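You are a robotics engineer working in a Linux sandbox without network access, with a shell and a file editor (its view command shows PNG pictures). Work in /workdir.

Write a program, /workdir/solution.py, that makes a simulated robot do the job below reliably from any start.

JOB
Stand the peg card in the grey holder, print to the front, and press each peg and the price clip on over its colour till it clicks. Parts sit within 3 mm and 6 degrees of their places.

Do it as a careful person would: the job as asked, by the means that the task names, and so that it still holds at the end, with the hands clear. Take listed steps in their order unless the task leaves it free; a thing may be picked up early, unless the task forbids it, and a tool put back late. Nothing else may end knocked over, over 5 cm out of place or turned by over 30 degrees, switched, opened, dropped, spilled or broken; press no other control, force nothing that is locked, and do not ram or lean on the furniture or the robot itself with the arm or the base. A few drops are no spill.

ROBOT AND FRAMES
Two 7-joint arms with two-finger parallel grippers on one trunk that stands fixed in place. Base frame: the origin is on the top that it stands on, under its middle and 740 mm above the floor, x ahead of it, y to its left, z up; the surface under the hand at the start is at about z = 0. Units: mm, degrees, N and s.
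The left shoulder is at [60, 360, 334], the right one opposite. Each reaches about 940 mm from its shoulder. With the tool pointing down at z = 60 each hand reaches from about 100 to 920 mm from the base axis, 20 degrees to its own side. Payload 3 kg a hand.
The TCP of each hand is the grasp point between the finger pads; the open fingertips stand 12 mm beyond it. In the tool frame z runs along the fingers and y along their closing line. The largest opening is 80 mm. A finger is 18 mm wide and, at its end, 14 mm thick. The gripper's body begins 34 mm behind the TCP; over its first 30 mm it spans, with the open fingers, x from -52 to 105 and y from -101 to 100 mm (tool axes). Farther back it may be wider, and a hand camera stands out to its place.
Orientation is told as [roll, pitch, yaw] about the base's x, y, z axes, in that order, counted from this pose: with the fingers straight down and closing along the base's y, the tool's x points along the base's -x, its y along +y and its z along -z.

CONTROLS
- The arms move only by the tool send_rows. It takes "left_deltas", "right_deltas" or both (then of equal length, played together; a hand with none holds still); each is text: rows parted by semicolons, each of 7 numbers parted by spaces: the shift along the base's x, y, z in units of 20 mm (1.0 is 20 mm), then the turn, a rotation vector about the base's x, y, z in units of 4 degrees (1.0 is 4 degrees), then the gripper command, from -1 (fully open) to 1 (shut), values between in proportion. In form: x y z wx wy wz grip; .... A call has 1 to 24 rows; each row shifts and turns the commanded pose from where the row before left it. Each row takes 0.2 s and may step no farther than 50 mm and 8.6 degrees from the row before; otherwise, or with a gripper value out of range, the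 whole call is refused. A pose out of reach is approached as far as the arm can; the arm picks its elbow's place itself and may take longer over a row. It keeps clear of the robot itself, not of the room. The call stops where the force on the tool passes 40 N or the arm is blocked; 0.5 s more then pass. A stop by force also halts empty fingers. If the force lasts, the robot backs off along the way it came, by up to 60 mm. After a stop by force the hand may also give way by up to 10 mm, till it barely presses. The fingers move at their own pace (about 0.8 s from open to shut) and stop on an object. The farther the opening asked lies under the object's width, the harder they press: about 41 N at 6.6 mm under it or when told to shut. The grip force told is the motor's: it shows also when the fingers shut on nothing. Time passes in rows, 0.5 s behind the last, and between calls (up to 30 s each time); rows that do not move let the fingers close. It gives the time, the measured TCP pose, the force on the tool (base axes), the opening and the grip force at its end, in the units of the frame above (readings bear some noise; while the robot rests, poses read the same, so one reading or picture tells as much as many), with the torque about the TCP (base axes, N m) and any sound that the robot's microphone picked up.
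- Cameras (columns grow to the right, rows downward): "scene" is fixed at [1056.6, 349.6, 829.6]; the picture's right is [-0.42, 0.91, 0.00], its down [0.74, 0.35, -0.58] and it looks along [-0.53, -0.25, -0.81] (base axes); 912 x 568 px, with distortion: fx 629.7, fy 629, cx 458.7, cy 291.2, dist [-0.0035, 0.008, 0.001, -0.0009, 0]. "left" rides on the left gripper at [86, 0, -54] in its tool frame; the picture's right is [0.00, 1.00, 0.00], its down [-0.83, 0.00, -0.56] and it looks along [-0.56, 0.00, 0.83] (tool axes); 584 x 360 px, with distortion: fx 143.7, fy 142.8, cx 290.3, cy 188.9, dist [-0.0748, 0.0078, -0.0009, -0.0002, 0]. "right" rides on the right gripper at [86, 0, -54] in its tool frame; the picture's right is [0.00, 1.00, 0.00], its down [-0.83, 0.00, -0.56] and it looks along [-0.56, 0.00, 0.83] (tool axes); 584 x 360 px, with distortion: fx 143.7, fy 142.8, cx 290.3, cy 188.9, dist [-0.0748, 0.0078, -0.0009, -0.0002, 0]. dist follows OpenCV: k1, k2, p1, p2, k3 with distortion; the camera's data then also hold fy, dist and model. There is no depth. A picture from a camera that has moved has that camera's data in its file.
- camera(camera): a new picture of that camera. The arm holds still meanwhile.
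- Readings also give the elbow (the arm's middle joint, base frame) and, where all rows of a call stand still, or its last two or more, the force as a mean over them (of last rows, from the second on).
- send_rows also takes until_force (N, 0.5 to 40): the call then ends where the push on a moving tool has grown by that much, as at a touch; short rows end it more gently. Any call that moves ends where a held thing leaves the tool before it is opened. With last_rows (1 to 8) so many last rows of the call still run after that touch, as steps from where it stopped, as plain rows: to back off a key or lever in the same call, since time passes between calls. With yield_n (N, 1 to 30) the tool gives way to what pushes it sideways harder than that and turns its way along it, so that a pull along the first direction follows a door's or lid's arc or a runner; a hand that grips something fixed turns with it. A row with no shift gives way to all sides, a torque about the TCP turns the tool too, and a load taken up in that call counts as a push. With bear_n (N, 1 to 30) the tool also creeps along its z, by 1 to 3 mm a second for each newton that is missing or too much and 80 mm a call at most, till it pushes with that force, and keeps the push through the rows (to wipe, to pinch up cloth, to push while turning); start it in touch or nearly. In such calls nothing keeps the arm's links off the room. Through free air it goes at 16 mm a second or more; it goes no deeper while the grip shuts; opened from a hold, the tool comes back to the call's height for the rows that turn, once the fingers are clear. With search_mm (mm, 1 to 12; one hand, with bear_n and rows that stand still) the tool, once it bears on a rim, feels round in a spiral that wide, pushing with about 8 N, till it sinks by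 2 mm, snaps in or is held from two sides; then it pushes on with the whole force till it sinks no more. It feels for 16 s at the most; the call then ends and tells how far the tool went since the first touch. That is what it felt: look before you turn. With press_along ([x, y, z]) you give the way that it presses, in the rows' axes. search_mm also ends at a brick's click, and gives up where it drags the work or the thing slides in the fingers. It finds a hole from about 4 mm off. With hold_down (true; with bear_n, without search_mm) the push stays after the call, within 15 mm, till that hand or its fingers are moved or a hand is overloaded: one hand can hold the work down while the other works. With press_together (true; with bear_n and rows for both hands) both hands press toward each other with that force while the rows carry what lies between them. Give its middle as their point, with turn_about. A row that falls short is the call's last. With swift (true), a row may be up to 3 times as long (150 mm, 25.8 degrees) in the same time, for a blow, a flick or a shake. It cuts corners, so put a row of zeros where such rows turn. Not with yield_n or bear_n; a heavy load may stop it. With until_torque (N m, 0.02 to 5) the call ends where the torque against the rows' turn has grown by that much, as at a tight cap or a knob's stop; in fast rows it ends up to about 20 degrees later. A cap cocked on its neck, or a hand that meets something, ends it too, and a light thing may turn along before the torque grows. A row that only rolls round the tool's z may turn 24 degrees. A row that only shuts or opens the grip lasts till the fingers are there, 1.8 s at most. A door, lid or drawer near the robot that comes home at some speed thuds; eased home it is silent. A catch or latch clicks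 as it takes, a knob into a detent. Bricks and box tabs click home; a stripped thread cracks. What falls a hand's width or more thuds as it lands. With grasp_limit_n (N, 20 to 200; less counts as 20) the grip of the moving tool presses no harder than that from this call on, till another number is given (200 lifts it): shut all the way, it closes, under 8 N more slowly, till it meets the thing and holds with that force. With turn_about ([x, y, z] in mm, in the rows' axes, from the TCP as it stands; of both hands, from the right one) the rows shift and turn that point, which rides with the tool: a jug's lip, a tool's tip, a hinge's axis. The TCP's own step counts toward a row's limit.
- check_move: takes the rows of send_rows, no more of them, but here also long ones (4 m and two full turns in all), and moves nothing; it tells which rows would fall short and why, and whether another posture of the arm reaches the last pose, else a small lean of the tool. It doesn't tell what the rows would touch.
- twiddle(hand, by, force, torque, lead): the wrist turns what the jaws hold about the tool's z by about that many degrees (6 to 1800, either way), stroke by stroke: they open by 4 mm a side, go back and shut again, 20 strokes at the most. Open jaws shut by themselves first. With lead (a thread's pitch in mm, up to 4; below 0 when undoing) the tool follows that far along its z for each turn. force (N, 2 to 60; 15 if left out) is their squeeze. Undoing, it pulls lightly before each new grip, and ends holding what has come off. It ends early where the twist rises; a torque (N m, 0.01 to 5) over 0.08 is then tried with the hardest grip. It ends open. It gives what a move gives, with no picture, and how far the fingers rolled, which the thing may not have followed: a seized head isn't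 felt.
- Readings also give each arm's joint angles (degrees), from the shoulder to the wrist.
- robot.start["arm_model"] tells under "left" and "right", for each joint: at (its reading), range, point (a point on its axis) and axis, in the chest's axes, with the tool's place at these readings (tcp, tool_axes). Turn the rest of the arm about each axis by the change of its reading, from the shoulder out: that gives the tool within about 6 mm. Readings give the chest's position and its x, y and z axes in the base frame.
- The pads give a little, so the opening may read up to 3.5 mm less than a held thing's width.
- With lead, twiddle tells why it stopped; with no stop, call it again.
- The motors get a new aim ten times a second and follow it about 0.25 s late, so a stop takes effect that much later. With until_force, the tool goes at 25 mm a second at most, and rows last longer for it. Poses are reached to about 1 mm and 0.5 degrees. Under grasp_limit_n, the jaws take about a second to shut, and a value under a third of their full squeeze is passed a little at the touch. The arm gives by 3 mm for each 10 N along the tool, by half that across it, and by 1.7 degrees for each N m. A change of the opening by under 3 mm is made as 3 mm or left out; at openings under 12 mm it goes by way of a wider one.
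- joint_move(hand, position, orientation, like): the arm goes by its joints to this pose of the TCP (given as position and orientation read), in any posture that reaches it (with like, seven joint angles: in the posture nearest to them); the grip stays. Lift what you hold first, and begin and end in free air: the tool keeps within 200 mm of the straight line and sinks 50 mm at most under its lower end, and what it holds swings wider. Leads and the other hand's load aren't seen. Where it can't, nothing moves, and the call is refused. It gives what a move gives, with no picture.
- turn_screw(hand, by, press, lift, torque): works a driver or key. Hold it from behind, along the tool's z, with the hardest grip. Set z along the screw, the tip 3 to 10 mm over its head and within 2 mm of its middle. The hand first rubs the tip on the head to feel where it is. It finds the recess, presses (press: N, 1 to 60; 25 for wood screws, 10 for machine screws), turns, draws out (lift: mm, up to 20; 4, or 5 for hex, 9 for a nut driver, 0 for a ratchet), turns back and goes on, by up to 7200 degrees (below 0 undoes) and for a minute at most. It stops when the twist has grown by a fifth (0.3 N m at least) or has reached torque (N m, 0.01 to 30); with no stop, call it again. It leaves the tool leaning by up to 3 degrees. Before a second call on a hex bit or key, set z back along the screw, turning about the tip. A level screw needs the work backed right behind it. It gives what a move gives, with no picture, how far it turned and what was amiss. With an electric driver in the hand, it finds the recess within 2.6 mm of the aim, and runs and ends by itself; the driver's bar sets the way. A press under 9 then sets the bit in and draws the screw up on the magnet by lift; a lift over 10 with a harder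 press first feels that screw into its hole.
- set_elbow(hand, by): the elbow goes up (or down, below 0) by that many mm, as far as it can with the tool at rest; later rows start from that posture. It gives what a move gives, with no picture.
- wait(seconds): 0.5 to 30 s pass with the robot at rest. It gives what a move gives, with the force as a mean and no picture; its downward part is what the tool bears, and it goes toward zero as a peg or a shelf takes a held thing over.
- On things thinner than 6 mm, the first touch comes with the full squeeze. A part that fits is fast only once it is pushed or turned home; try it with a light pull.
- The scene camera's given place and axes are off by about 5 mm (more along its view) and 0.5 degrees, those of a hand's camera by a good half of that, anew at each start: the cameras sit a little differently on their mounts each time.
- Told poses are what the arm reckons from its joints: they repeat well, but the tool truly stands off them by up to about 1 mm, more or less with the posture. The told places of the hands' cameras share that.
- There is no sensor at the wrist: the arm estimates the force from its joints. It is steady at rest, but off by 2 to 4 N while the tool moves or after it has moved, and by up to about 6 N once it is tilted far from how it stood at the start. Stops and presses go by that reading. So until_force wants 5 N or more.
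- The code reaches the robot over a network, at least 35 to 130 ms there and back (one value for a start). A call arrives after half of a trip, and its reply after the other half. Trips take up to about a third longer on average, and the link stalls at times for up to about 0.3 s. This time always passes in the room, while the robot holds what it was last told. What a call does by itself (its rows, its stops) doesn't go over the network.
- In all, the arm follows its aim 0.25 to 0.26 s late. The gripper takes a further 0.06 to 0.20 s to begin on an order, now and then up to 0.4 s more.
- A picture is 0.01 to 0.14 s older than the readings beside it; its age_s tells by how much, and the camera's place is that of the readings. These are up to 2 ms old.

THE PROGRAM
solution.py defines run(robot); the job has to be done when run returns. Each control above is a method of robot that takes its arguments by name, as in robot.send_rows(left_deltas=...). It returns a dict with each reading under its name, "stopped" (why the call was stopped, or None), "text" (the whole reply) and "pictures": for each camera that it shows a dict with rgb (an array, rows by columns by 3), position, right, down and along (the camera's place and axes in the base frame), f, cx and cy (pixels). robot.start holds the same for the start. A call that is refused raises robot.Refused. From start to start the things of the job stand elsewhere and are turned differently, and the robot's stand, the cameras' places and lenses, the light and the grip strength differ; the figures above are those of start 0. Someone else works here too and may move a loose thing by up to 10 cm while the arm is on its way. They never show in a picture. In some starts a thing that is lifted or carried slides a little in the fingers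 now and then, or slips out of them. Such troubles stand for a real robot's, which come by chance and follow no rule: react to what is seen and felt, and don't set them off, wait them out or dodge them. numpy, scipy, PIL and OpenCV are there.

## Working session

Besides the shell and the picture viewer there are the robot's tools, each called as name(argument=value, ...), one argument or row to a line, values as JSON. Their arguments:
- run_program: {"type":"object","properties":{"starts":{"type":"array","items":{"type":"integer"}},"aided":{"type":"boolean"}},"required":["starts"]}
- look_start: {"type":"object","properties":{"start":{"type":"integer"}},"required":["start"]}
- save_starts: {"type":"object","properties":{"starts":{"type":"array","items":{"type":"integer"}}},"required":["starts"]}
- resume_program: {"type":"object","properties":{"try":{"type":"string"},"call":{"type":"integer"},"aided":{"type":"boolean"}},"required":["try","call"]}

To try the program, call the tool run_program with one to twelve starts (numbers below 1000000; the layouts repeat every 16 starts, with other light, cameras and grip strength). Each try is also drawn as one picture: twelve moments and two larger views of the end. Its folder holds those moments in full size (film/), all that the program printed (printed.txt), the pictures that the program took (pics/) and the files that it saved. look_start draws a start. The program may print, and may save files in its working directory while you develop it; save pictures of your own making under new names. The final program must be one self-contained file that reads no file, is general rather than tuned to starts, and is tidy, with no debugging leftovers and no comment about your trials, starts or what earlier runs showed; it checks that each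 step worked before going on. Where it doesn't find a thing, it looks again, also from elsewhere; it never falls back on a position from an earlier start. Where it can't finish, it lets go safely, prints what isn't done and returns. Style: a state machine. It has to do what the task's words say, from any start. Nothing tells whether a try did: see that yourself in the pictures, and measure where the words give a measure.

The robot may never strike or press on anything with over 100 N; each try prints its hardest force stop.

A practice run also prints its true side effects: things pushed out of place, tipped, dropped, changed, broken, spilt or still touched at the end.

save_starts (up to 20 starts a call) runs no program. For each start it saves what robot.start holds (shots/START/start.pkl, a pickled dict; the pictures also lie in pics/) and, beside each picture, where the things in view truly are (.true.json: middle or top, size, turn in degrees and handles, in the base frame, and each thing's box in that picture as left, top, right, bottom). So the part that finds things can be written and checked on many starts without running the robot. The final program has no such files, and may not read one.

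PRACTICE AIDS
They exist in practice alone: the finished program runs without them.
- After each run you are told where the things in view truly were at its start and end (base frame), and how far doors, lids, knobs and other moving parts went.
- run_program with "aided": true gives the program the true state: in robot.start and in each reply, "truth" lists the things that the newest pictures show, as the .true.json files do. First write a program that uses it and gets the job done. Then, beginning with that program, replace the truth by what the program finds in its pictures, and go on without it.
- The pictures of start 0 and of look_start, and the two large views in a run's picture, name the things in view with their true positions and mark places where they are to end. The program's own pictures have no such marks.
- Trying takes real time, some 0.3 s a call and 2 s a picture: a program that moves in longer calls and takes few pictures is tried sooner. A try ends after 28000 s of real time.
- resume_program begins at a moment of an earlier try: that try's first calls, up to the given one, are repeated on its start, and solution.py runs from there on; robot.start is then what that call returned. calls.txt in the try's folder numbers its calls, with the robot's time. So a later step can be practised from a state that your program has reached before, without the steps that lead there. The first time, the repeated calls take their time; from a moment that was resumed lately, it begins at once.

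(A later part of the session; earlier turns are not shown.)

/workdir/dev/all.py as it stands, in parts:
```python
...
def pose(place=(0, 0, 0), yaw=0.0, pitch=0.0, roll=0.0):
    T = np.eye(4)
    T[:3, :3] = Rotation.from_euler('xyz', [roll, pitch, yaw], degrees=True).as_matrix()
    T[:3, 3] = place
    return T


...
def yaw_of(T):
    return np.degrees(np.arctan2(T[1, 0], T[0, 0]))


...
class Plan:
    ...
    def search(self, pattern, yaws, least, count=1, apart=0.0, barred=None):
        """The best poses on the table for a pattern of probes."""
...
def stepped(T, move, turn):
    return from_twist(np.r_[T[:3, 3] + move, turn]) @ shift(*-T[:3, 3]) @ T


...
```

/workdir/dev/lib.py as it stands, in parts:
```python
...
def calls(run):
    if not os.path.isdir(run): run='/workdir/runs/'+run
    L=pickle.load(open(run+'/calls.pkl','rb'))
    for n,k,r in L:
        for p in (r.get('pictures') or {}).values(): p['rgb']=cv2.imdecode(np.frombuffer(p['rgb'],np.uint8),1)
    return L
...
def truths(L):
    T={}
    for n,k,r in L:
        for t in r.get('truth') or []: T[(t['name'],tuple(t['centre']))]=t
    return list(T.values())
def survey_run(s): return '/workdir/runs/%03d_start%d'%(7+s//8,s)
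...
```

View /workdir/runs/014_start0/film.png

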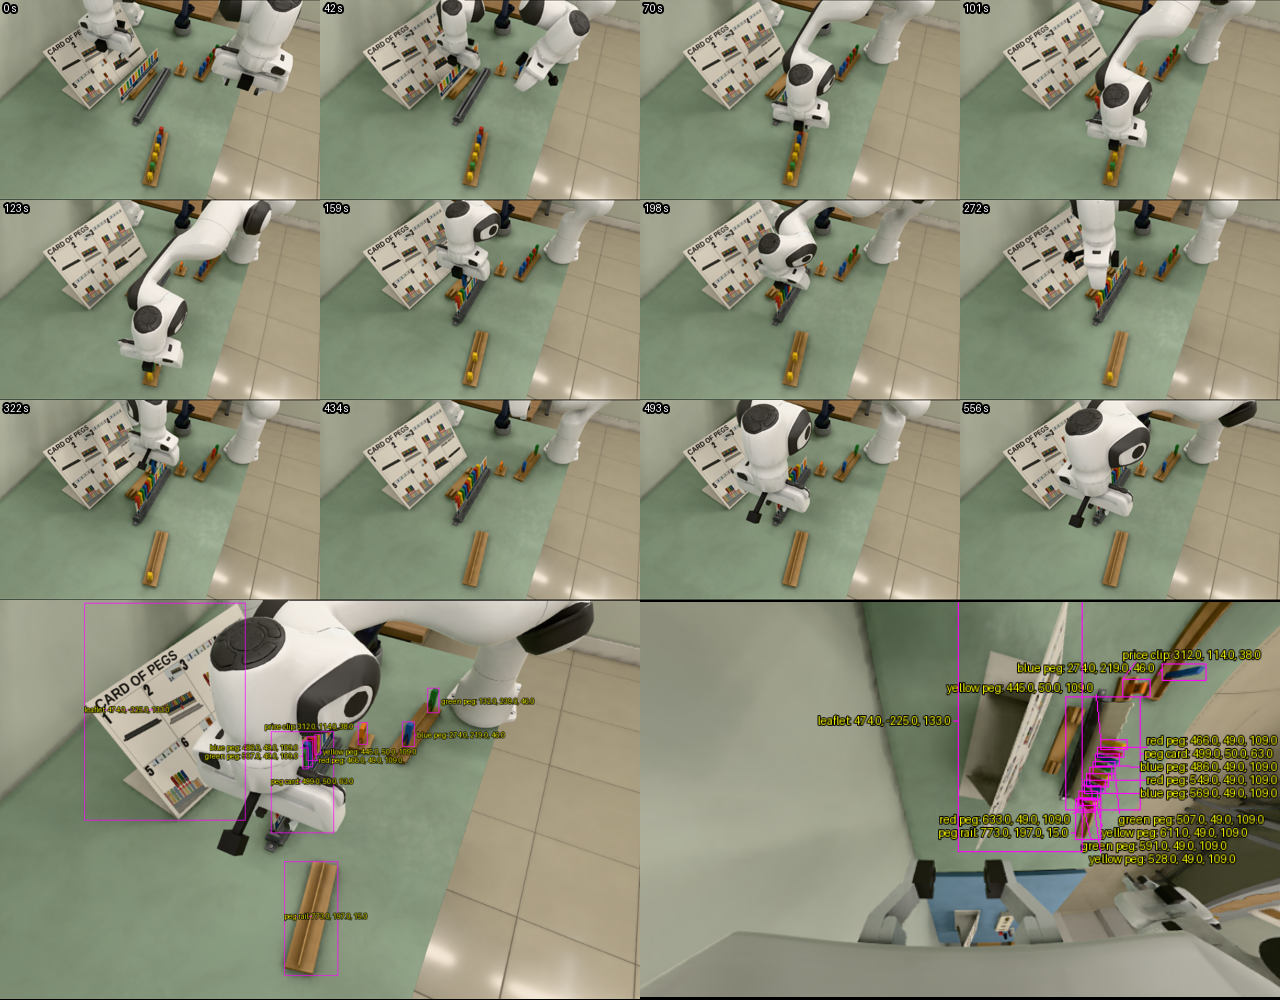

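```bash
cd /workdir && n=$(grep -n 'out of reach' runs/014_start0/notes.txt | head -1 | cut -d: -f1); sed -n "$((n-45)),$((n+30))p" runs/014_start0/notes.txt | cut -c1-250; grep -E 'STATE (take_part|survey)|TROUBLE' runs/014_start0/notes.txt | tr '\n' ';' | cut -c1-900
```

```text
  #350 t422 l [443.9, 50.5, 141.7] [0.6, 18.4, -179.6] F [-0.3, 2.0, 16.8] w 16.3 40.3   
  #351 t423 l [444.0, 51.1, 138.2] [0.9, 18.3, 179.9] F [0.6, 0.0, 16.5] w 16.3 40.9   
  #352 t424 l [443.9, 50.9, 134.3] [0.5, 18.5, -179.8] F [1.2, -0.5, 16.7] w 16.3 40.7  snap 
  #353 t425 l [443.9, 50.0, 134.0] [0.3, 18.3, -179.9] F [-1.0, 0.4, 23.1] w 16.3 40.8   
press snap 3.2 25
  #354 t426 l [443.8, 49.8, 134.2] [0.2, 18.2, -179.8] F [2.0, 0.3, 1.6] w 16.3 40.8   
  #355 t428 l [443.8, 49.9, 134.1] [0.3, 18.2, -179.8] F [-0.5, -0.5, -1.7] w 32.3 0.1   
  #356 t429 l [443.5, 49.2, 165.1] [0.3, 18.1, -179.8] F [-1.2, -1.0, -0.6] w 32.3 0.0   
STATE take_part 9
  #357 check every row is in reach
  #358 t434 l [481.1, 222.9, 470.4] [0.1, 8.4, -83.0] F [-0.3, -0.9, -1.0] w 32.3 0.0   
  #359 t438 l [460.0, 360.1, 471.1] [-0.1, 0.3, 0.0] F [1.9, 0.3, -0.8] w 32.3 0.0   
  #360 t443 l [-144.4, 703.0, 468.6] [0.1, -0.2, 121.0] F [1.5, -0.5, -0.8] w 32.3 0.1   
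  #361 check right hand would fall short: row 19, 20, 21 (row 19: the arm would meet the other arm; short by 5.0 mm and 0.0 degrees; no clear posture rea
  #362 check right hand would fall short: row 18, 19, 20, 21 (row 18: the arm would meet the other arm; short by 55.0 mm and 0.0 degrees; no clear postur
  #363 check right hand would fall short: row 15, 16, 17 (row 15: the arm would meet the other arm; short by 9.0 mm and 0.0 degrees; no clear posture rea
  #364 check right hand would fall short: row 13, 14, 15, 16 (row 13: the arm would meet the other arm; short by 55.0 mm and 0.0 degrees; no clear postur
  #365 check right hand would fall short: row 17, 18, 19, 20, 21 (row 17: the arm would meet the other arm; short by 53.0 mm and 0.0 degrees; no clear po
  #366 check right hand would fall short: row 16, 17, 18, 19, 20, 21 (row 16: the arm would meet the other arm; short by 33.0 mm and 0.0 degrees; no clea
  #367 check right hand would fall short: row 16, 17 (row 16: the arm would meet the robot's body; short by 17.0 mm and 0.0 degrees; no clear posture rea
  #368 check right hand would fall short: row 15, 16 (row 15: the arm would meet the robot's body; short by 17.0 mm and 0.0 degrees; no clear posture rea
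  #369 check right hand would fall short: row 20, 21 (row 20: the arm would meet the robot's body; short by 16.0 mm and 0.0 degrees; no clear posture rea
  #370 check right hand would fall short: row 20, 21 (row 20: the arm would meet the robot's body; short by 17.0 mm and 0.0 degrees; no clear posture rea
  #371 check right hand would fall short: row 13, 14, 15, 16, 17 (row 13: the arm would meet the other arm; short by 56.0 mm and 0.0 degrees; no clear po
  #372 check right hand would fall short: row 11, 12, 13, 14, 15, 16 (row 11: the arm would meet the other arm; short by 33.0 mm and 0.0 degrees; no clea
  #373 check right hand would fall short: row 17, 18, 19, 20, 21, 22 (row 17: the arm would meet the other arm; short by 53.0 mm and 0.0 degrees; no clea
  #374 check right hand would fall short: row 15, 16, 17, 18, 19, 20, 21, 22 (row 15: the arm would meet the other arm; short by 5.0 mm and 0.0 degrees; 
  #375 check right hand would fall short: row 16, 17 (row 16: the arm would meet the robot's body; short by 16.0 mm and 0.0 degrees; no clear posture rea
  #376 check right hand would fall short: row 15, 16 (row 15: the arm would meet the robot's body; short by 17.0 mm and 0.0 degrees; no clear posture rea
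  #377 check right hand would fall short: row 21, 22 (row 21: the arm would meet the robot's body; short by 16.0 mm and 0.0 degrees; no clear posture rea
  #378 check right hand would fall short: row 21, 22 (row 21: the arm would meet the robot's body; short by 17.0 mm and 0.0 degrees; no clear posture rea
  #379 check right hand would fall short: row 12, 13, 14, 15, 16, 17 (row 12: the arm would meet the other arm; short by 55.0 mm and 0.0 degrees; no clea
  #380 check right hand would fall short: row 10, 11, 12, 13, 14, 15, 16 (row 10: the arm would meet the robot's body; short by 5.0 mm and 0.0 degrees; n
  #381 check right hand would fall short: row 16, 17, 18, 19, 20, 21, 22 (row 16: the arm would meet the other arm; short by 32.0 mm and 0.0 degrees; no 
  #382 check right hand would fall short: row 15, 16, 17, 18, 19, 20, 21, 22 (row 15: the arm would meet the other arm; short by 38.0 mm and 0.0 degrees;
  #383 check right hand would fall short: row 16, 17 (row 16: the arm would meet the robot's body; short by 15.0 mm and 0.0 degrees; no clear posture rea
  #384 check right hand would fall short: row 15, 16 (row 15: the arm would meet the robot's body; short by 15.0 mm and 0.0 degrees; no clear posture rea
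  #385 check right hand would fall short: row 21, 22 (row 21: the arm would meet the robot's body; short by 15.0 mm and 0.0 degrees; no clear posture rea
  #386 check right hand would fall short: row 21, 22 (row 21: the arm would meet the robot's body; short by 15.0 mm and 0.0 degrees; no clear posture rea
  #387 check right hand would fall short: row 11, 12, 13, 14, 15, 16, 17 (row 11: the arm would meet the other arm; short by 32.0 mm and 0.0 degrees; no 
  #388 check right hand would fall short: row 10, 11, 12, 13, 14, 15, 16 (row 10: the arm would meet the robot's body; short by 24.0 mm and 0.0 degrees; 
  #389 check right hand would fall short: row 16, 17, 18, 19, 20, 21, 22, 23 (row 16: the arm would meet the other arm; short by 5.0 mm and 0.0 degrees; 
  #390 check right hand would fall short: row 16, 17, 18, 19, 20, 21, 22, 23 (row 16: the arm would meet the other arm; short by 58.0 mm and 0.0 degrees;
  #391 check right hand would fall short: row 16, 17 (row 16: the arm would meet the robot's body; short by 14.0 mm and 0.0 degrees; no clear posture rea
  #392 check right hand would fall short: row 15, 16 (row 15: the arm would meet the robot's body; short by 14.0 mm and 0.0 degrees; no clear posture rea
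TROUBLE the green peg is out of reach
STATE recover 10
  #393 camera scene
  #394 t448 l [-145.5, 702.4, 468.5] [0.1, -0.2, 121.0] F [0.9, -1.0, -1.2] w 36.4 0.1   
  #395 t450 l [-145.4, 702.8, 508.6] [0.1, -0.2, 121.0] F [0.5, -0.2, -0.6] w 36.4 0.0   
STATE survey 10
  #396 check every row is in reach
  #397 t455 l [358.5, 232.4, 508.1] [0.1, -0.3, 13.8] F [1.3, 1.2, -0.2] w 36.4 0.1   
  #398 t458 l [294.5, 150.4, 310.4] [0.0, 0.2, -0.2] F [-0.8, -1.8, -0.4] w 36.4 0.0   
  #399 camera left
  #400 check every row is in reach
  #401 t462 l [415.4, 189.8, 310.0] [-0.2, -0.2, -89.8] F [0.8, 0.7, -1.4] w 36.4 0.1   
  #402 camera left
  #403 check every row is in reach
  #404 t464 l [634.9, 149.9, 309.4] [0.0, -0.2, -89.8] F [1.1, 0.4, -1.8] w 36.4 0.1   
  #405 camera left
  #406 check every row is in reach
  #407 t468 l [744.7, 129.6, 310.3] [0.3, 0.4, 179.9] F [-0.1, 0.0, 0.3] w 36.4 0.1   
  #408 camera left
survey [-2.   -0.32  5.07  0.36 -0.17  0.09] [('holder', [499.2, 47.9]), ('card', [498.7, 49.2]), ('card rest', [465.6, -30.2]), ('leaflet', [491.5, -130.9]), ('rail', [772.4, 196.7]), ('rail', [221.3, 227.9]), ('rail', [312.1, 115.7]), ('blue peg', 
STATE take_part 10
TROUBLE the left hand has no free way
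STATE recover 10
  #409 camera scene
  #410 t472 l [744.6, 129.8, 310.3] [0.3, 0.3, 180.0] F [-0.8, -0.3, -0.8] w 36.4 0.1   
  #411 t473 l [745.1, 130.6, 350.0] [0.3, 0.4, -180.0] F [-0.1, 0.3, -1.1] w 36.4 0.0   
STATE survey 10
  #412 check every row is in reach
  #413 t478 l [326.0, 143.1, 349.6] [-0.4, -0.3, -7.8] F [0.2, 0.7, -0.1] w 36.4 0.0   
  #414 t480 l [309.9, 149.5, 310.1] [-0.3, -0.2, -0.5] F [1.7, 1.0, 0.4] w 36.4 0.0   
  #415 camera left
STATE survey None;STATE take_part None;STATE take_part 0;STATE take_part 1;STATE take_part 2;STATE take_part 3;STATE take_part 4;STATE take_part 5;STATE survey 6;STATE take_part 6;STATE take_part 6;STATE take_part 7;STATE take_part 8;STATE survey 9;STATE take_part 9;STATE take_part 9;TROUBLE the green peg is out of reach;STATE survey 10;STATE take_part 10;TROUBLE the left hand has no free way;STATE survey 10;STATE take_part 10;TROUBLE the left hand has no free way;STATE survey 10;STATE take_part 10;TROUBLE the left hand has no free way;STATE survey 10;STATE take_part 10;TROUBLE the left hand has no free way;STATE survey 10;STATE take_part 10;TROUBLE the left hand has no free way;
```

```bash
cd /workdir && ls runs | head -40 | tr '\n' ' '; echo; cat dev/e5.py dev/e6.py dev/e7.py | cut -c1-220; cat dev/explib.py | cut -c1-200
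```

```text
002_start3 003_start3 004_start3 005_start0 005_start1 005_start2 005_start4 006_start0 006_start1 006_start14 006_start2 006_start7 006_start8 007_start0 007_start1 007_start2 007_start3 007_start4 007_start5 007_start6 007_start7 008_start10 008_start11 008_start12 008_start13 008_start14 008_start15 008_start8 008_start9 009_start11 009_start3 010_start3 011_start11 012_start11 013_start11 014_start0 014_start1 014_start2 014_start3 014_start4 
import re
def run(robot):
    x=X(robot); x.quiet=True
    h=max(SD,key=lambda k:abs(robot.start[k+'_position'][1])); o=[k for k in SD if k!=h][0]; s=SD[h]
    c=cur(x,o); mv(x,o,[c[0],c[1],420,0,0]); mv(x,o,[420,-s*340,450,0,0])
    for b in [[330,s*150,310,0,0],[400,s*130,310,-s*70,0],[620,s*150,310,-s*110,0],[700,s*130,310,-s*180,0]]:
        mv(x,h,b); r=x.pic(h)
    x.pic('scene')
    T={}
    for p in x.log:
        for t in p['truth']: T[(t['name'],tuple(t['centre']))]=t
    pegs=sorted([t for t in T.values() if t['name'].endswith(' peg')],key=lambda t:polar(h,t['centre'])[1])
    out=open('probe.txt','w')
    def test(k,t,leans):
        p=np.array(t['centre'][:2]); g=p+[110,-s*50]
        for flip in(0,180):
            res=[]
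            for ln in leans:
                yaw=(t['yaw']+90)%180-90+flip; z=t['foot_top_z'][1]-8
                ga=[*g,200,yaw,ln]; a=[*p,160,yaw,ln]; b=[*p,z,yaw,ln]
                r=robot.check_move(**{k+'_deltas':x.txt(rows(x,k,path(k,cur(x,k),ga,18)+path(k,ga,a,3)+path(k,a,b,3)))})
                tx=r['text']; m=re.search(r'short: row (.*?) \(row \d+: (.*?); short by ([\d.]+)',tx)
                res.append('%d:'%ln+('OK' if 'every row' in tx else '%s %s %s'%(m[1].replace(' ',''),m[2][-9:],m[3])))
            print(k[0],t['name'][:5],t['centre'][:2],'r%d'%polar(h,t['centre'])[1],'yaw',yaw,' | '.join(res),file=out)
    az=polar(h,pegs[0]['centre'])[0]; pa=np.clip(az+s*180,-150,150)
    mv(x,h,[450,s*360,480,0,0])
    mv(x,h,[*(SH[h]+450*np.array([np.cos(np.radians(pa)),np.sin(np.radians(pa))])),480,pa,0]); print(az,pa,x.last[h+'_joint angles'],x.last[h+'_position'],file=out)
    mv(x,o,[500,s*60,450,0,0]); mv(x,o,[500,s*60,310,0,0]); x.pic(o); mv(x,o,[500,s*100,310,s*180,0]); x.pic(o); mv(x,o,[500,s*100,310,s*90,0]); x.pic(o)
    for t in pegs[:3]:
        if polar(h,t['centre'])[1]<300: test(o,t,(0,-12,12,-24,24))
    x.pic('scene'); x.save(); out.close()
def run(robot):
    R=dict(robot.start); arms=[Arm(robot,n,R) for n in('left','right')]
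    o,h=sorted(arms,key=lambda a:abs(a.T[1,3])); s=h.side
    up=at_height(o.T,420); o.travel(line(o.T,up)+o.swing(up,pose((420,-s*340,450))))
    for x,y,yaw in [(280,150,0),(400,190,-90*s),(620,150,-90*s),(730,130,180)]:
        h.travel(h.swing(h.T,pose((x,s*y,310),yaw))); h.look()
    robot.camera(camera='scene')
    for x,y,yaw in [(680,250,-90*s),(500,60,90*s),(330,170,-45*s)]:
        h.follow(h.swing(h.T,pose((x,s*y,250),yaw))); h.look()
def run(robot):
    R=dict(robot.start); R['arm_model']={'right':{'point':[0,[60,-360,0]]}}
    a=Arm(robot,'right',R); a.asked_opening=0
    def tr():
        a.look(); note('PEG',[(t['centre'],t['tilt'],t['foot_top_z']) for t in robot.truth if t['name'][-3:]=='peg' and 480<t['centre'][0]<590 and t['centre'][2]>80])
    home=pose((555.3,-50,75+66.5),90)
    a.move(raised(home,55)); a.settle(raised(home,52)); a.move(raised(home,19),5,until_force=7); tr()
    def down(h):
        for i in range(12):
            if a.T[2,3]<home[2,3]+h+.5 or a.force[2]>33: break
            a.push(at_height(home,max(a.T[2,3]-3,home[2,3]+h-1)))
        a.relax()
    for h in (13,10):
        down(h); tr(); a.set_opening(20); tr(); robot.wait(seconds=10); tr(); a.set_opening(0)
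    a.set_opening(20); a.move(raised(home,40),10)
    home=pose((555.3,-50,75+60),180); a.asked_opening=32
    a.travel(a.swing(a.T,raised(home,50))); a.move(raised(home,10),6,until_force=9); a.settle(raised(home,10)); a.set_opening(0); tr()
    for i in range(12):
        a.push(at_height(home,a.T[2,3]-3))
        if 'snap' in a.heard or a.force[2]>33: break
    tr(); a.push(at_height(home,a.T[2,3]-3)); tr(); a.relax(); tr()
    for d in (2.5,-2.5,0):
        for i in range(2): a.push(shift(d,0,-1)@home)
        a.relax(); tr()
    a.set_opening(32); a.move(raised(home,60),16); tr()
import numpy as np, pickle, time, os
from scipy.spatial.transform import Rotation as Rot
R0=np.diag([-1.,1,-1])
def tool_R(rpy): return Rot.from_euler('xyz',rpy,degrees=True).as_matrix()@R0
class X:
    def __init__(s,robot):
        s.r=robot; s.last=robot.start; s.grip={'left':-1,'right':-1}; s.log=[]; s.n=0; s.quiet=False
        s.cmd={h:s.pose(h) for h in s.grip}
        for h in s.grip:
            if robot.start[h+'_gripper_force']>5: s.grip[h]=1
            else: s.grip[h]=float(np.clip(1-robot.start[h+'_gripper_width']/40,-1,1))
    def pose(s,h): return np.array(s.last[h+'_position']),tool_R(s.last[h+'_orientation'])
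    def rows(s,h,p,rpy=None,step=40,ast=8,grip=None):
        p0,Ra=s.cmd[h]; Rb=Ra if rpy is None else tool_R(rpy)
        d=np.array(p)-p0; w=Rot.from_matrix(Rb@Ra.T).as_rotvec(degrees=True)
        n=int(max(1,np.ceil(np.linalg.norm(d)/step),np.ceil(np.linalg.norm(w)/ast)))
        if grip is not None: s.grip[h]=grip
        return [list(d/n/20)+list(w/n/4)+[s.grip[h]]]*n
    def txt(s,rows): return '; '.join(' '.join('%.4f'%v for v in r) for r in rows)
    def send(s,h,rows,tag='',**k):
        for i in range(0,len(rows),24):
            t=time.time()
            r=s.r.send_rows(**{h+'_deltas':s.txt(rows[i:i+24])},**k); s.last=r
            if not s.quiet or r['stopped']: s.show(h,tag,time.time()-t)
            p,R=s.cmd[h]
            for q in rows[i:i+24]:
                p=p+np.array(q[:3])*20; R=Rot.from_rotvec(np.array(q[3:6])*4,degrees=True).as_matrix()@R
            s.cmd[h]=(p,R)
            if r['stopped'] or 'bear_n' in k or 'yield_n' in k: s.cmd[h]=s.pose(h)
            if r['stopped']: break
        return r
    def show(s,h,tag='',dt=0):
        r=s.last
        ex={k:v for k,v in r.items() if not k.startswith(('left_','right_','chest','stopped','left joints','right joints')) and k not in('text','pictures','truth','time_s','stopped')}
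        print(tag,'t=%.1f'%r['time_s'],h[0],r[h+'_position'],r[h+'_orientation'],'F',r[h+'_ft_force'],'T',r[h+'_wrist_torque'],'w',r[h+'_gripper_width'],r[h+'_gripper_force'],(r['stopped'] or '')[:150
    def go(s,h,p,rpy=None,step=40,grip=None,tag='',ast=8,**k):
        return s.send(h,s.rows(h,p,rpy,step,ast,grip=grip),tag=tag or 'go%s'%np.round(p,1).tolist(),**k)
    def by(s,h,d,step=40,tag='',**k):
        return s.go(h,s.cmd[h][0]+d,None,step,tag=tag or 'by%s'%np.round(d,1).tolist(),**k)
    def setgrip(s,h,g,n=1,**k):
        s.grip[h]=g
        return s.send(h,[[0]*6+[g]]*n,tag='grip%.2f'%g,**k)
    def pic(s,c,name=''):
        t=time.time()
        r=s.r.camera(camera=c)
        p=dict(r['pictures'][c]); p['name']=name; p['cam']=c; p['truth']=r.get('truth')
        p['read']={k:v for k,v in s.last.items() if k.startswith(('left','right'))}
        s.log.append(p); s.lastpic=r
        return r
    def save(s): pickle.dump(s.log,open('log.pkl','wb'))
def find(tr,name): return [t for t in tr if t['name']==name]
```

```bash
cd /workdir/dev && cat > t.py <<'E'
from lib import *
L=calls('014_start0')
R={}
for i,(n,k,r) in enumerate(L):
    R.update(r)
    if 361<=i<=392:
        T=pose(R['right_position'],*R['right_orientation'][::-1]); P=[]
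        for row in k['right_deltas'].split(';'):
            v=np.array(row.split(),float); T=stepped(T,v[:3]*20,v[3:6]*4); P.append(T)
        import re
        f=int(re.search(r'row (\d+)',r['text']).group(1))
        print(i,len(P),'end',P[-1][:3,3].round(),P[-1][:3,2].round(2),round(yaw_of(P[-1])),'fail',f,P[f-1][:3,3].round(),r['text'][28:130])
print(L[361][2]['text'])
print(L[0][2]['arm_model']['left'])
E
python t.py
```

```text
361 21 end [132. 240.  72.] [ 0. -0.  1.] 172 fail 19 [158. 228. 156.]  row 19, 20, 21 (row 19: the arm would meet the other arm; short by 5.0 mm and 0.0 degrees; no clear p
362 21 end [132. 240.  72.] [ 0. -0.  1.] 172 fail 18 [155. 201. 208.]  row 18, 19, 20, 21 (row 18: the arm would meet the other arm; short by 55.0 mm and 0.0 degrees; no cl
363 17 end [132. 240.  72.] [-0.  0.  1.] -8 fail 15 [158. 228. 156.]  row 15, 16, 17 (row 15: the arm would meet the other arm; short by 9.0 mm and 0.0 degrees; no clear p
364 16 end [132. 240.  72.] [-0. -0.  1.] -8 fail 13 [155. 201. 208.]  row 13, 14, 15, 16 (row 13: the arm would meet the other arm; short by 55.0 mm and 0.0 degrees; no cl
365 21 end [132. 240.  72.] [-0.17  0.02  0.98] 172 fail 17 [210. 205. 261.]  row 17, 18, 19, 20, 21 (row 17: the arm would meet the other arm; short by 53.0 mm and 0.0 degrees; n
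366 21 end [132. 240.  72.] [-0.17  0.02  0.98] 172 fail 16 [179. 162. 313.]  row 16, 17, 18, 19, 20, 21 (row 16: the arm would meet the other arm; short by 33.0 mm and 0.0 degree
367 17 end [132. 240.  72.] [ 0.17 -0.02  0.98] -8 fail 16 [132. 240. 104.]  row 16, 17 (row 16: the arm would meet the robot's body; short by 17.0 mm and 0.0 degrees; no clear p
368 16 end [132. 240.  72.] [ 0.17 -0.02  0.98] -8 fail 15 [132. 240. 104.]  row 15, 16 (row 15: the arm would meet the robot's body; short by 17.0 mm and 0.0 degrees; no clear p
369 21 end [132. 240.  72.] [ 0.17 -0.02  0.98] 172 fail 20 [132. 240. 104.]  row 20, 21 (row 20: the arm would meet the robot's body; short by 16.0 mm and 0.0 degrees; no clear p
370 21 end [132. 240.  72.] [ 0.17 -0.02  0.98] 172 fail 20 [132. 240. 104.]  row 20, 21 (row 20: the arm would meet the robot's body; short by 17.0 mm and 0.0 degrees; no clear p
371 17 end [132. 240.  72.] [-0.17  0.02  0.98] -8 fail 13 [210. 205. 261.]  row 13, 14, 15, 16, 17 (row 13: the arm would meet the other arm; short by 56.0 mm and 0.0 degrees; n
372 16 end [132. 240.  72.] [-0.17  0.02  0.98] -8 fail 11 [179. 162. 313.]  row 11, 12, 13, 14, 15, 16 (row 11: the arm would meet the other arm; short by 33.0 mm and 0.0 degree
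373 22 end [132. 240.  72.] [-0.31  0.04  0.95] 172 fail 17 [236. 193. 313.]  row 17, 18, 19, 20, 21, 22 (row 17: the arm would meet the other arm; short by 53.0 mm and 0.0 degree
374 22 end [132. 240.  72.] [-0.31  0.04  0.95] 172 fail 15 [202. 122. 418.]  row 15, 16, 17, 18, 19, 20, 21, 22 (row 15: the arm would meet the other arm; short by 5.0 mm and 0.0
375 17 end [132. 240.  72.] [ 0.31 -0.04  0.95] -8 fail 16 [132. 240. 104.]  row 16, 17 (row 16: the arm would meet the robot's body; short by 16.0 mm and 0.0 degrees; no clear p
376 16 end [132. 240.  72.] [ 0.31 -0.04  0.95] -8 fail 15 [132. 240. 104.]  row 15, 16 (row 15: the arm would meet the robot's body; short by 17.0 mm and 0.0 degrees; no clear p
377 22 end [132. 240.  72.] [ 0.31 -0.04  0.95] 172 fail 21 [132. 240. 104.]  row 21, 22 (row 21: the arm would meet the robot's body; short by 16.0 mm and 0.0 degrees; no clear p
378 22 end [132. 240.  72.] [ 0.31 -0.04  0.95] 172 fail 21 [132. 240. 104.]  row 21, 22 (row 21: the arm would meet the robot's body; short by 17.0 mm and 0.0 degrees; no clear p
379 17 end [132. 240.  72.] [-0.31  0.04  0.95] -8 fail 12 [236. 193. 313.]  row 12, 13, 14, 15, 16, 17 (row 12: the arm would meet the other arm; short by 55.0 mm and 0.0 degree
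380 16 end [132. 240.  72.] [-0.31  0.04  0.95] -8 fail 10 [191. 142. 365.]  row 10, 11, 12, 13, 14, 15, 16 (row 10: the arm would meet the robot's body; short by 5.0 mm and 0.0 
381 22 end [132. 240.  72.] [-0.42  0.06  0.91] 172 fail 16 [263. 182. 365.]  row 16, 17, 18, 19, 20, 21, 22 (row 16: the arm would meet the other arm; short by 32.0 mm and 0.0 de
382 22 end [132. 240.  72.] [-0.42  0.06  0.91] 172 fail 15 [202. 122. 418.]  row 15, 16, 17, 18, 19, 20, 21, 22 (row 15: the arm would meet the other arm; short by 38.0 mm and 0.
383 17 end [132. 240.  72.] [ 0.42 -0.06  0.91] -8 fail 16 [132. 240. 104.]  row 16, 17 (row 16: the arm would meet the robot's body; short by 15.0 mm and 0.0 degrees; no clear p
384 16 end [132. 240.  72.] [ 0.42 -0.06  0.91] -8 fail 15 [132. 240. 104.]  row 15, 16 (row 15: the arm would meet the robot's body; short by 15.0 mm and 0.0 degrees; no clear p
385 22 end [132. 240.  72.] [ 0.42 -0.06  0.91] 172 fail 21 [132. 240. 104.]  row 21, 22 (row 21: the arm would meet the robot's body; short by 15.0 mm and 0.0 degrees; no clear p
386 22 end [132. 240.  72.] [ 0.42 -0.06  0.91] 172 fail 21 [132. 240. 104.]  row 21, 22 (row 21: the arm would meet the robot's body; short by 15.0 mm and 0.0 degrees; no clear p
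387 17 end [132. 240.  72.] [-0.42  0.06  0.91] -8 fail 11 [263. 182. 365.]  row 11, 12, 13, 14, 15, 16, 17 (row 11: the arm would meet the other arm; short by 32.0 mm and 0.0 de
388 16 end [132. 240.  72.] [-0.42  0.06  0.91] -8 fail 10 [191. 142. 365.]  row 10, 11, 12, 13, 14, 15, 16 (row 10: the arm would meet the robot's body; short by 24.0 mm and 0.0
389 23 end [132. 240.  72.] [-0.53  0.07  0.85] 172 fail 16 [289. 170. 418.]  row 16, 17, 18, 19, 20, 21, 22, 23 (row 16: the arm would meet the other arm; short by 5.0 mm and 0.0
390 23 end [132. 240.  72.] [-0.53  0.07  0.85] 172 fail 16 [202. 122. 418.]  row 16, 17, 18, 19, 20, 21, 22, 23 (row 16: the arm would meet the other arm; short by 58.0 mm and 0.
391 17 end [132. 240.  72.] [ 0.53 -0.07  0.85] -8 fail 16 [132. 240. 104.]  row 16, 17 (row 16: the arm would meet the robot's body; short by 14.0 mm and 0.0 degrees; no clear p
392 16 end [132. 240.  72.] [ 0.53 -0.07  0.85] -8 fail 15 [132. 240. 104.]  row 15, 16 (row 15: the arm would meet the robot's body; short by 14.0 mm and 0.0 degrees; no clear p
right hand would fall short: row 19, 20, 21 (row 19: the arm would meet the other arm; short by 5.0 mm and 0.0 degrees; no clear posture reaches the last pose from here)
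{'at': [-3.71, -4.9, -0.01, 127.2, -0.02, 57.72, -3.73], 'range': [[-164.0, 164.0], [-99.0, 99.0], [-164.0, 164.0], [6.0, 174.0], [-164.0, 164.0], [-33.0, 179.0], [-209.0, 119.0]], 'point': [[60.0, 360.0, 0.0], [60.0, 360.0, 0.0], [33.1, 358.3, 314.9], [115.1, 363.6, 321.9], [483.0, 387.5, 186.5], [483.0, 387.5, 186.5], [570.8, 393.2, 79.5]], 'axis': [[0.0, 0.0, -1.0], [-0.0647, 0.9979, 0.0], [0.0853, 0.0055, -0.9963], [-0.0649, 0.9979, 0.0], [-0.8435, -0.0548, 0.5343], [-0.0647, 0.9979, 0.0003], [0.0003, -0.0003, 1.0]], 'slides': [False, False, False, False, False, False, False], 'tcp': [570.7, 393.3, -20.5], 'tool_axes': [[-1.0, 0.0004, 0.0003], [0.0004, 1.0, 0.0003], [-0.0003, 0.0003, -1.0]]}
```

```bash
cd /workdir && for s in 0 1 2 8 14 7; do echo == $s; cut -c1-260 runs/006_start$s/probe.txt; done
```

```text
== 0
-59.245605920441385 120.75439407955861 [-58.1, -33.4, -47.5, 116.6, -24.0, 87.7, 21.2] [-168.6, 746.9, 480.8]
r green [132.0, 239.0] r140 yaw -8.0 0:20,21 other arm 27.0 | -12:19,20,21,22,23,24 other arm 13.0 | 12:21 other arm 38.0 | -24:19,20,21,22,23,24 other arm 39.0 | 24:21 other arm 21.0
r green [132.0, 239.0] r140 yaw 172.0 0:20,21 other arm 40.0 | -12:20,21 other arm 7.0 | 12:19,20,21 other arm 25.0 | -24:21,22,23,24 other arm 8.0 | 24:19,20,21,22,23,24 other arm 42.0
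r red p [167.0, 234.0] r165 yaw -8.0 0:21 other arm 39.0 | -12:20,21,22,23,24 other arm 28.0 | 12:OK | -24:19,20,21,22,23,24 other arm 17.0 | 24:OK
r red p [167.0, 234.0] r165 yaw 172.0 0:21 other arm 39.0 | -12:21 other arm 4.0 | 12:20,21,22,23,24 other arm 28.0 | -24:OK | 24:19,20,21,22,23,24 other arm 16.0
r green [203.0, 229.0] r193 yaw -8.0 0:21 other arm 5.0 | -12:21,22,23,24 other arm 41.0 | 12:OK | -24:20,21,22,23,24 other arm 36.0 | 24:OK
r green [203.0, 229.0] r193 yaw 172.0 0:21 other arm 4.0 | -12:OK | 12:21,22,23,24 other arm 41.0 | -24:OK | 24:20,21,22,23,24 other arm 34.0
== 1
74.18591581611005 -105.81408418388995 [-50.7, -29.4, -43.0, 117.0, -19.8, 85.6, 17.5] [-61.6, -793.9, 480.4]
l yello [109.0, -187.0] r179 yaw 5.0 0:21 other arm 32.0 | -12:20,21 other arm 19.0 | 12:23,24 ot's body 16.0 | -24:20,21 other arm 32.0 | 24:23,24 ot's body 16.0
l yello [109.0, -187.0] r179 yaw 185.0 0:20,21 other arm 25.0 | -12:21 other arm 43.0 | 12:20,21 other arm 38.0 | -24:23,24 ot's body 15.0 | 24:20,21 other arm 37.0
l green [145.0, -184.0] r195 yaw 5.0 0:OK | -12:21 other arm 9.0 | 12:OK | -24:23,24 ot's body 22.0 | 24:OK
l green [145.0, -184.0] r195 yaw 185.0 0:21 other arm 25.0 | -12:OK | 12:21 other arm 42.0 | -24:OK | 24:21 other arm 34.0
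l yello [181.0, -181.0] r216 yaw 5.0 0:OK | -12:OK | 12:OK | -24:21 other arm 13.0 | 24:OK
l yello [181.0, -181.0] r216 yaw 185.0 0:OK | -12:OK | 12:OK | -24:OK | 24:21 other arm 13.0
== 2
8.923988443631401 -150.0 [-80.8, -37.7, -50.9, 116.2, -28.0, 90.0, 25.2] [-328.7, -585.2, 480.1]
l yello [181.0, -341.0] r122 yaw 28.0 0:19,20,21,23,24 other arm 10.0 | -12:18,19,20,21,23,24 other arm 16.0 | 12:20,21 other arm 11.0 | -24:17,18,19,20,21,22,23,24 other arm 11.0 | 24:20,21 other arm 38.0
l yello [181.0, -341.0] r122 yaw 208.0 0:19,20,21 other arm 9.0 | -12:20,21 other arm 21.0 | 12:19,20,21,23,24 other arm 41.0 | -24:21,24 other arm 11.0 | 24:17,18,19,20,21,22,23,24 other arm 9.0
l green [212.0, -324.0] r156 yaw 28.0 0:20,21,22,23,24 other arm 11.0 | -12:19,20,21,22,23,24 other arm 32.0 | 12:21,24 other arm 11.0 | -24:18,19,20,21,23,24 other arm 11.0 | 24:OK
l green [212.0, -324.0] r156 yaw 208.0 0:21,23 other arm 43.0 | -12:21 other arm 11.0 | 12:19,20,21 other arm 11.0 | -24:OK | 24:18,19,20,21,22,23,24 other arm 5.0
l yello [244.0, -307.0] r191 yaw 28.0 0:21,24 other arm 20.0 | -12:20,21,22,23,24 other arm 20.0 | 12:OK | -24:19,20,21 other arm 32.0 | 24:OK
l yello [244.0, -307.0] r191 yaw 208.0 0:21 other arm 21.0 | -12:OK | 12:20,21 other arm 16.0 | -24:OK | 24:19,20,21,22,23,24 other arm 9.0
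== 8
53.07175636667336 -126.92824363332664 [-69.5, -30.6, -44.7, 116.9, -20.7, 86.3, 18.3] [-210.4, -719.2, 479.6]
l yello [178.0, -203.0] r196 yaw -32.0 0:23,24 ot's body 16.0 | -12:23,24 ot's body 18.0 | 12:23,24 ot's body 13.0 | -24:23,24 ot's body 23.0 | 24:23,24 ot's body 13.0
l yello [178.0, -203.0] r196 yaw 148.0 0:23,24 ot's body 16.0 | -12:23,24 ot's body 15.0 | 12:23,24 ot's body 19.0 | -24:23,24 ot's body 13.0 | 24:23,24 ot's body 23.0
l green [209.0, -222.0] r203 yaw -32.0 0:23,24 ot's body 4.0 | -12:23,24 ot's body 13.0 | 12:OK | -24:23,24 ot's body 21.0 | 24:OK
l green [209.0, -222.0] r203 yaw 148.0 0:23,24 ot's body 5.0 | -12:OK | 12:23,24 ot's body 13.0 | -24:OK | 24:23,24 ot's body 21.0
l yello [240.0, -241.0] r215 yaw -32.0 0:OK | -12:OK | 12:OK | -24:OK | 24:OK
l yello [240.0, -241.0] r215 yaw 148.0 0:OK | -12:OK | 12:OK | -24:OK | 24:OK
== 14
-33.04023777806922 146.9597622219308 [-79.9, -36.1, -49.8, 116.4, -26.9, 89.2, 23.3] [-316.8, 605.0, 479.9]
r green [183.0, 280.0] r146 yaw -38.0 0:20,21,22,23,24 other arm 9.0 | -12:19,20,21,22,23,24 other arm 8.0 | 12:21,23,24 other arm 11.0 | -24:18,19,20,21,22,23,24 other arm 6.0 | 24:OK
r green [183.0, 280.0] r146 yaw 142.0 0:20,21 other arm 8.0 | -12:21 other arm 9.0 | 12:19,20,21,22,23,24 other arm 5.0 | -24:OK | 24:18,19,20,21,22,23,24 other arm 5.0
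r red p [211.0, 258.0] r182 yaw -38.0 0:21,24 other arm 13.0 | -12:20,21,22,23,24 other arm 15.0 | 12:24 ot's body 13.0 | -24:19,20,21,22,23,24 other arm 17.0 | 24:OK
r red p [211.0, 258.0] r182 yaw 142.0 0:21 other arm 11.0 | -12:OK | 12:20,21,22,23,24 other arm 12.0 | -24:OK | 24:19,20,21,22,23,24 other arm 15.0
r green [240.0, 236.0] r218 yaw -38.0 0:OK | -12:21,22,23,24 other arm 20.0 | 12:OK | -24:20,21,22,23,24 other arm 25.0 | 24:OK
r green [240.0, 236.0] r218 yaw 142.0 0:OK | -12:OK | 12:21,22,23,24 other arm 17.0 | -24:OK | 24:20,21,22,23,24 other arm 23.0
== 7
62.13627450357599 -117.86372549642401 [-55.4, -33.2, -47.2, 116.7, -23.9, 87.5, 21.4] [-148.7, -758.6, 480.4]
l yello [143.0, -203.0] r177 yaw 22.0 0:21 other arm 23.0 | -12:20,21,22,23,24 other arm 19.0 | 12:OK | -24:19,20,21,22,23,24 other arm 15.0 | 24:OK
l yello [143.0, -203.0] r177 yaw 202.0 0:21 other arm 25.0 | -12:OK | 12:20,21,22,23,24 other arm 17.0 | -24:OK | 24:19,20,21,22,23,24 other arm 14.0
l green [176.0, -189.0] r206 yaw 22.0 0:OK | -12:21,22,23,24 other arm 25.0 | 12:OK | -24:20,21,22,23,24 other arm 27.0 | 24:OK
l green [176.0, -189.0] r206 yaw 202.0 0:OK | -12:OK | 12:21,22,23,24 other arm 24.0 | -24:OK | 24:20,21,22,23,24 other arm 25.0
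l yello [210.0, -176.0] r237 yaw 22.0 0:OK | -12:OK | 12:OK | -24:21,22,23,24 other arm 36.0 | 24:OK
l yello [210.0, -176.0] r237 yaw 202.0 0:OK | -12:OK | 12:OK | -24:OK | 24:21,22,23,24 other arm 36.0
```

```bash
cd /workdir/dev && cat > t.py <<'E'
from lib import *
for s in range(16):
    L=calls(survey_run(s)); T=truths(L)
    sh={k:np.add(L[0][2]['chest position'],L[0][2]['arm_model'][k]['point'][1]) for k in('left','right')}
    P=[t for t in T if t['name'].endswith((' peg','clip'))]
    d=lambda t:min(np.hypot(*(np.array(t['centre'][:2])-v[:2])) for v in sh.values())
    P.sort(key=d)
    print(s,[v.round().tolist() for v in sh.values()],[(t['name'][:2],int(t['centre'][0]),int(t['centre'][1]),int(d(t)),int(t['yaw'])) for t in P[:3]+P[-1:]])
E
python t.py
```

```text
0 [[60.0, 360.0, 334.0], [60.0, -360.0, 334.0]] [('gr', 132, 239, 140, 172), ('re', 167, 234, 165, 172), ('gr', 203, 229, 193, 172), ('ye', 861, 215, 814, -168)]
1 [[60.0, 360.0, 334.0], [60.0, -360.0, 334.0]] [('ye', 109, -187, 179, 5), ('gr', 145, -184, 195, 5), ('ye', 181, -181, 216, 5), ('pr', 826, 39, 830, 4)]
2 [[60.0, 360.0, 334.0], [60.0, -360.0, 334.0]] [('ye', 181, -341, 122, 28), ('gr', 212, -324, 156, 28), ('ye', 244, -307, 191, 28), ('pr', 706, -105, 694, 26)]
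3 [[60.0, 360.0, 334.0], [60.0, -360.0, 334.0]] [('ye', 303, -187, 298, -9), ('gr', 338, -192, 324, -9), ('ye', 374, -198, 353, -9), ('pr', 812, -3, 832, 32)]
4 [[60.0, 360.0, 334.0], [60.0, -360.0, 334.0]] [('ye', 211, -178, 236, -37), ('ye', 183, -156, 238, -37), ('bl', 240, -200, 240, -37), ('gr', 831, -150, 798, 29)]
5 [[60.0, 360.0, 334.0], [60.0, -360.0, 334.0]] [('ye', 206, -211, 208, -12), ('gr', 241, -219, 229, -12), ('ye', 276, -227, 253, -12), ('gr', 780, -289, 723, -21)]
6 [[60.0, 360.0, 334.0], [60.0, -360.0, 334.0]] [('ye', 223, -255, 193, -4), ('gr', 259, -258, 223, -4), ('ye', 294, -261, 254, -4), ('pr', 754, 18, 773, -10)]
7 [[60.0, 360.0, 334.0], [60.0, -360.0, 334.0]] [('ye', 143, -203, 177, 22), ('gr', 176, -189, 206, 22), ('ye', 210, -176, 237, 22), ('pr', 755, -95, 743, -7)]
8 [[60.0, 360.0, 334.0], [60.0, -360.0, 334.0]] [('ye', 178, -203, 196, -32), ('gr', 209, -222, 203, -32), ('ye', 240, -241, 215, -32), ('pr', 788, 6, 809, -28)]
9 [[60.0, 360.0, 334.0], [60.0, -360.0, 334.0]] [('ye', 156, -158, 223, -15), ('gr', 191, -167, 233, -15), ('ye', 226, -176, 247, -15), ('gr', 803, -133, 777, 12)]
10 [[60.0, 360.0, 334.0], [60.0, -360.0, 334.0]] [('ye', 182, -168, 227, 5), ('gr', 218, -165, 250, 5), ('ye', 254, -161, 277, 5), ('gr', 878, -168, 840, -11)]
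11 [[60.0, 360.0, 334.0], [60.0, -360.0, 334.0]] [('ye', 257, -114, 315, -17), ('gr', 291, -125, 329, -17), ('ye', 326, -135, 348, -17), ('pr', 741, -49, 748, 18)]
12 [[60.0, 360.0, 334.0], [60.0, -360.0, 334.0]] [('ye', 162, -200, 189, 19), ('gr', 196, -188, 219, 19), ('ye', 230, -177, 249, 19), ('gr', 753, -235, 703, -31)]
13 [[60.0, 360.0, 334.0], [60.0, -360.0, 334.0]] [('ye', 313, -305, 258, 36), ('gr', 342, -284, 292, 36), ('ye', 371, -262, 326, 36), ('gr', 877, -130, 848, 27)]
14 [[60.0, 360.0, 334.0], [60.0, -360.0, 334.0]] [('gr', 183, 280, 146, 142), ('re', 211, 258, 182, 142), ('gr', 240, 236, 218, 142), ('ye', 777, 246, 726, -151)]
15 [[60.0, 360.0, 334.0], [60.0, -360.0, 334.0]] [('ye', 208, -213, 208, 13), ('gr', 243, -205, 239, 13), ('ye', 278, -197, 272, 13), ('pr', 788, 43, 794, 27)]
```

```bash
cd /workdir && python -c "
import cv2
im=cv2.imread('start0/pics/000_scene.png'); c=im[40:360,110:440]; cv2.imwrite('dev/c1.png',cv2.resize(c,None,fx=3,fy=3,interpolation=cv2.INTER_CUBIC))"; ls runs/014_start0/pics | grep scene | head -20
```

```text
000_scene.json
000_scene.png
070_scene.json
070_scene.png
099_scene.json
099_scene.png
129_scene.json
129_scene.png
158_scene.json
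158_scene.png
186_scene.json
186_scene.png
214_scene.json
214_scene.png
265_scene.json
265_scene.png
294_scene.json
294_scene.png
329_scene.json
329_scene.png
```

```bash
cd /workdir && python -c "
import cv2,numpy as np
im=cv2.imread('runs/014_start0/pics/393_scene.png'); print(im.shape)
H=cv2.getPerspectiveTransform(np.float32([[120,141],[334,1],[415,110],[232,292]]),np.float32([[20,20],[980,20],[980,690],[20,690]]))
cv2.imwrite('dev/c1.png',cv2.warpPerspective(im,H,(1000,710),flags=cv2.INTER_CUBIC))" || ls runs/014_start0/pics | grep scene.png
```

```text
000_scene.png
070_scene.png
099_scene.png
129_scene.png
158_scene.png
186_scene.png
214_scene.png
265_scene.png
294_scene.png
329_scene.png
375_scene.png
429_scene.png
445_scene.png
461_scene.png
477_scene.png
493_scene.png[ WARN:0@0.010] global loadsave.cpp:275 findDecoder imread_('runs/014_start0/pics/393_scene.png'): can't open/read file: check file path/integrity
Traceback (most recent call last):
  File "<string>", line 3, in <module>
    im=cv2.imread('runs/014_start0/pics/393_scene.png'); print(im.shape)
                                                               ^^^^^^^^
AttributeError: 'NoneType' object has no attribute 'shape'
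```

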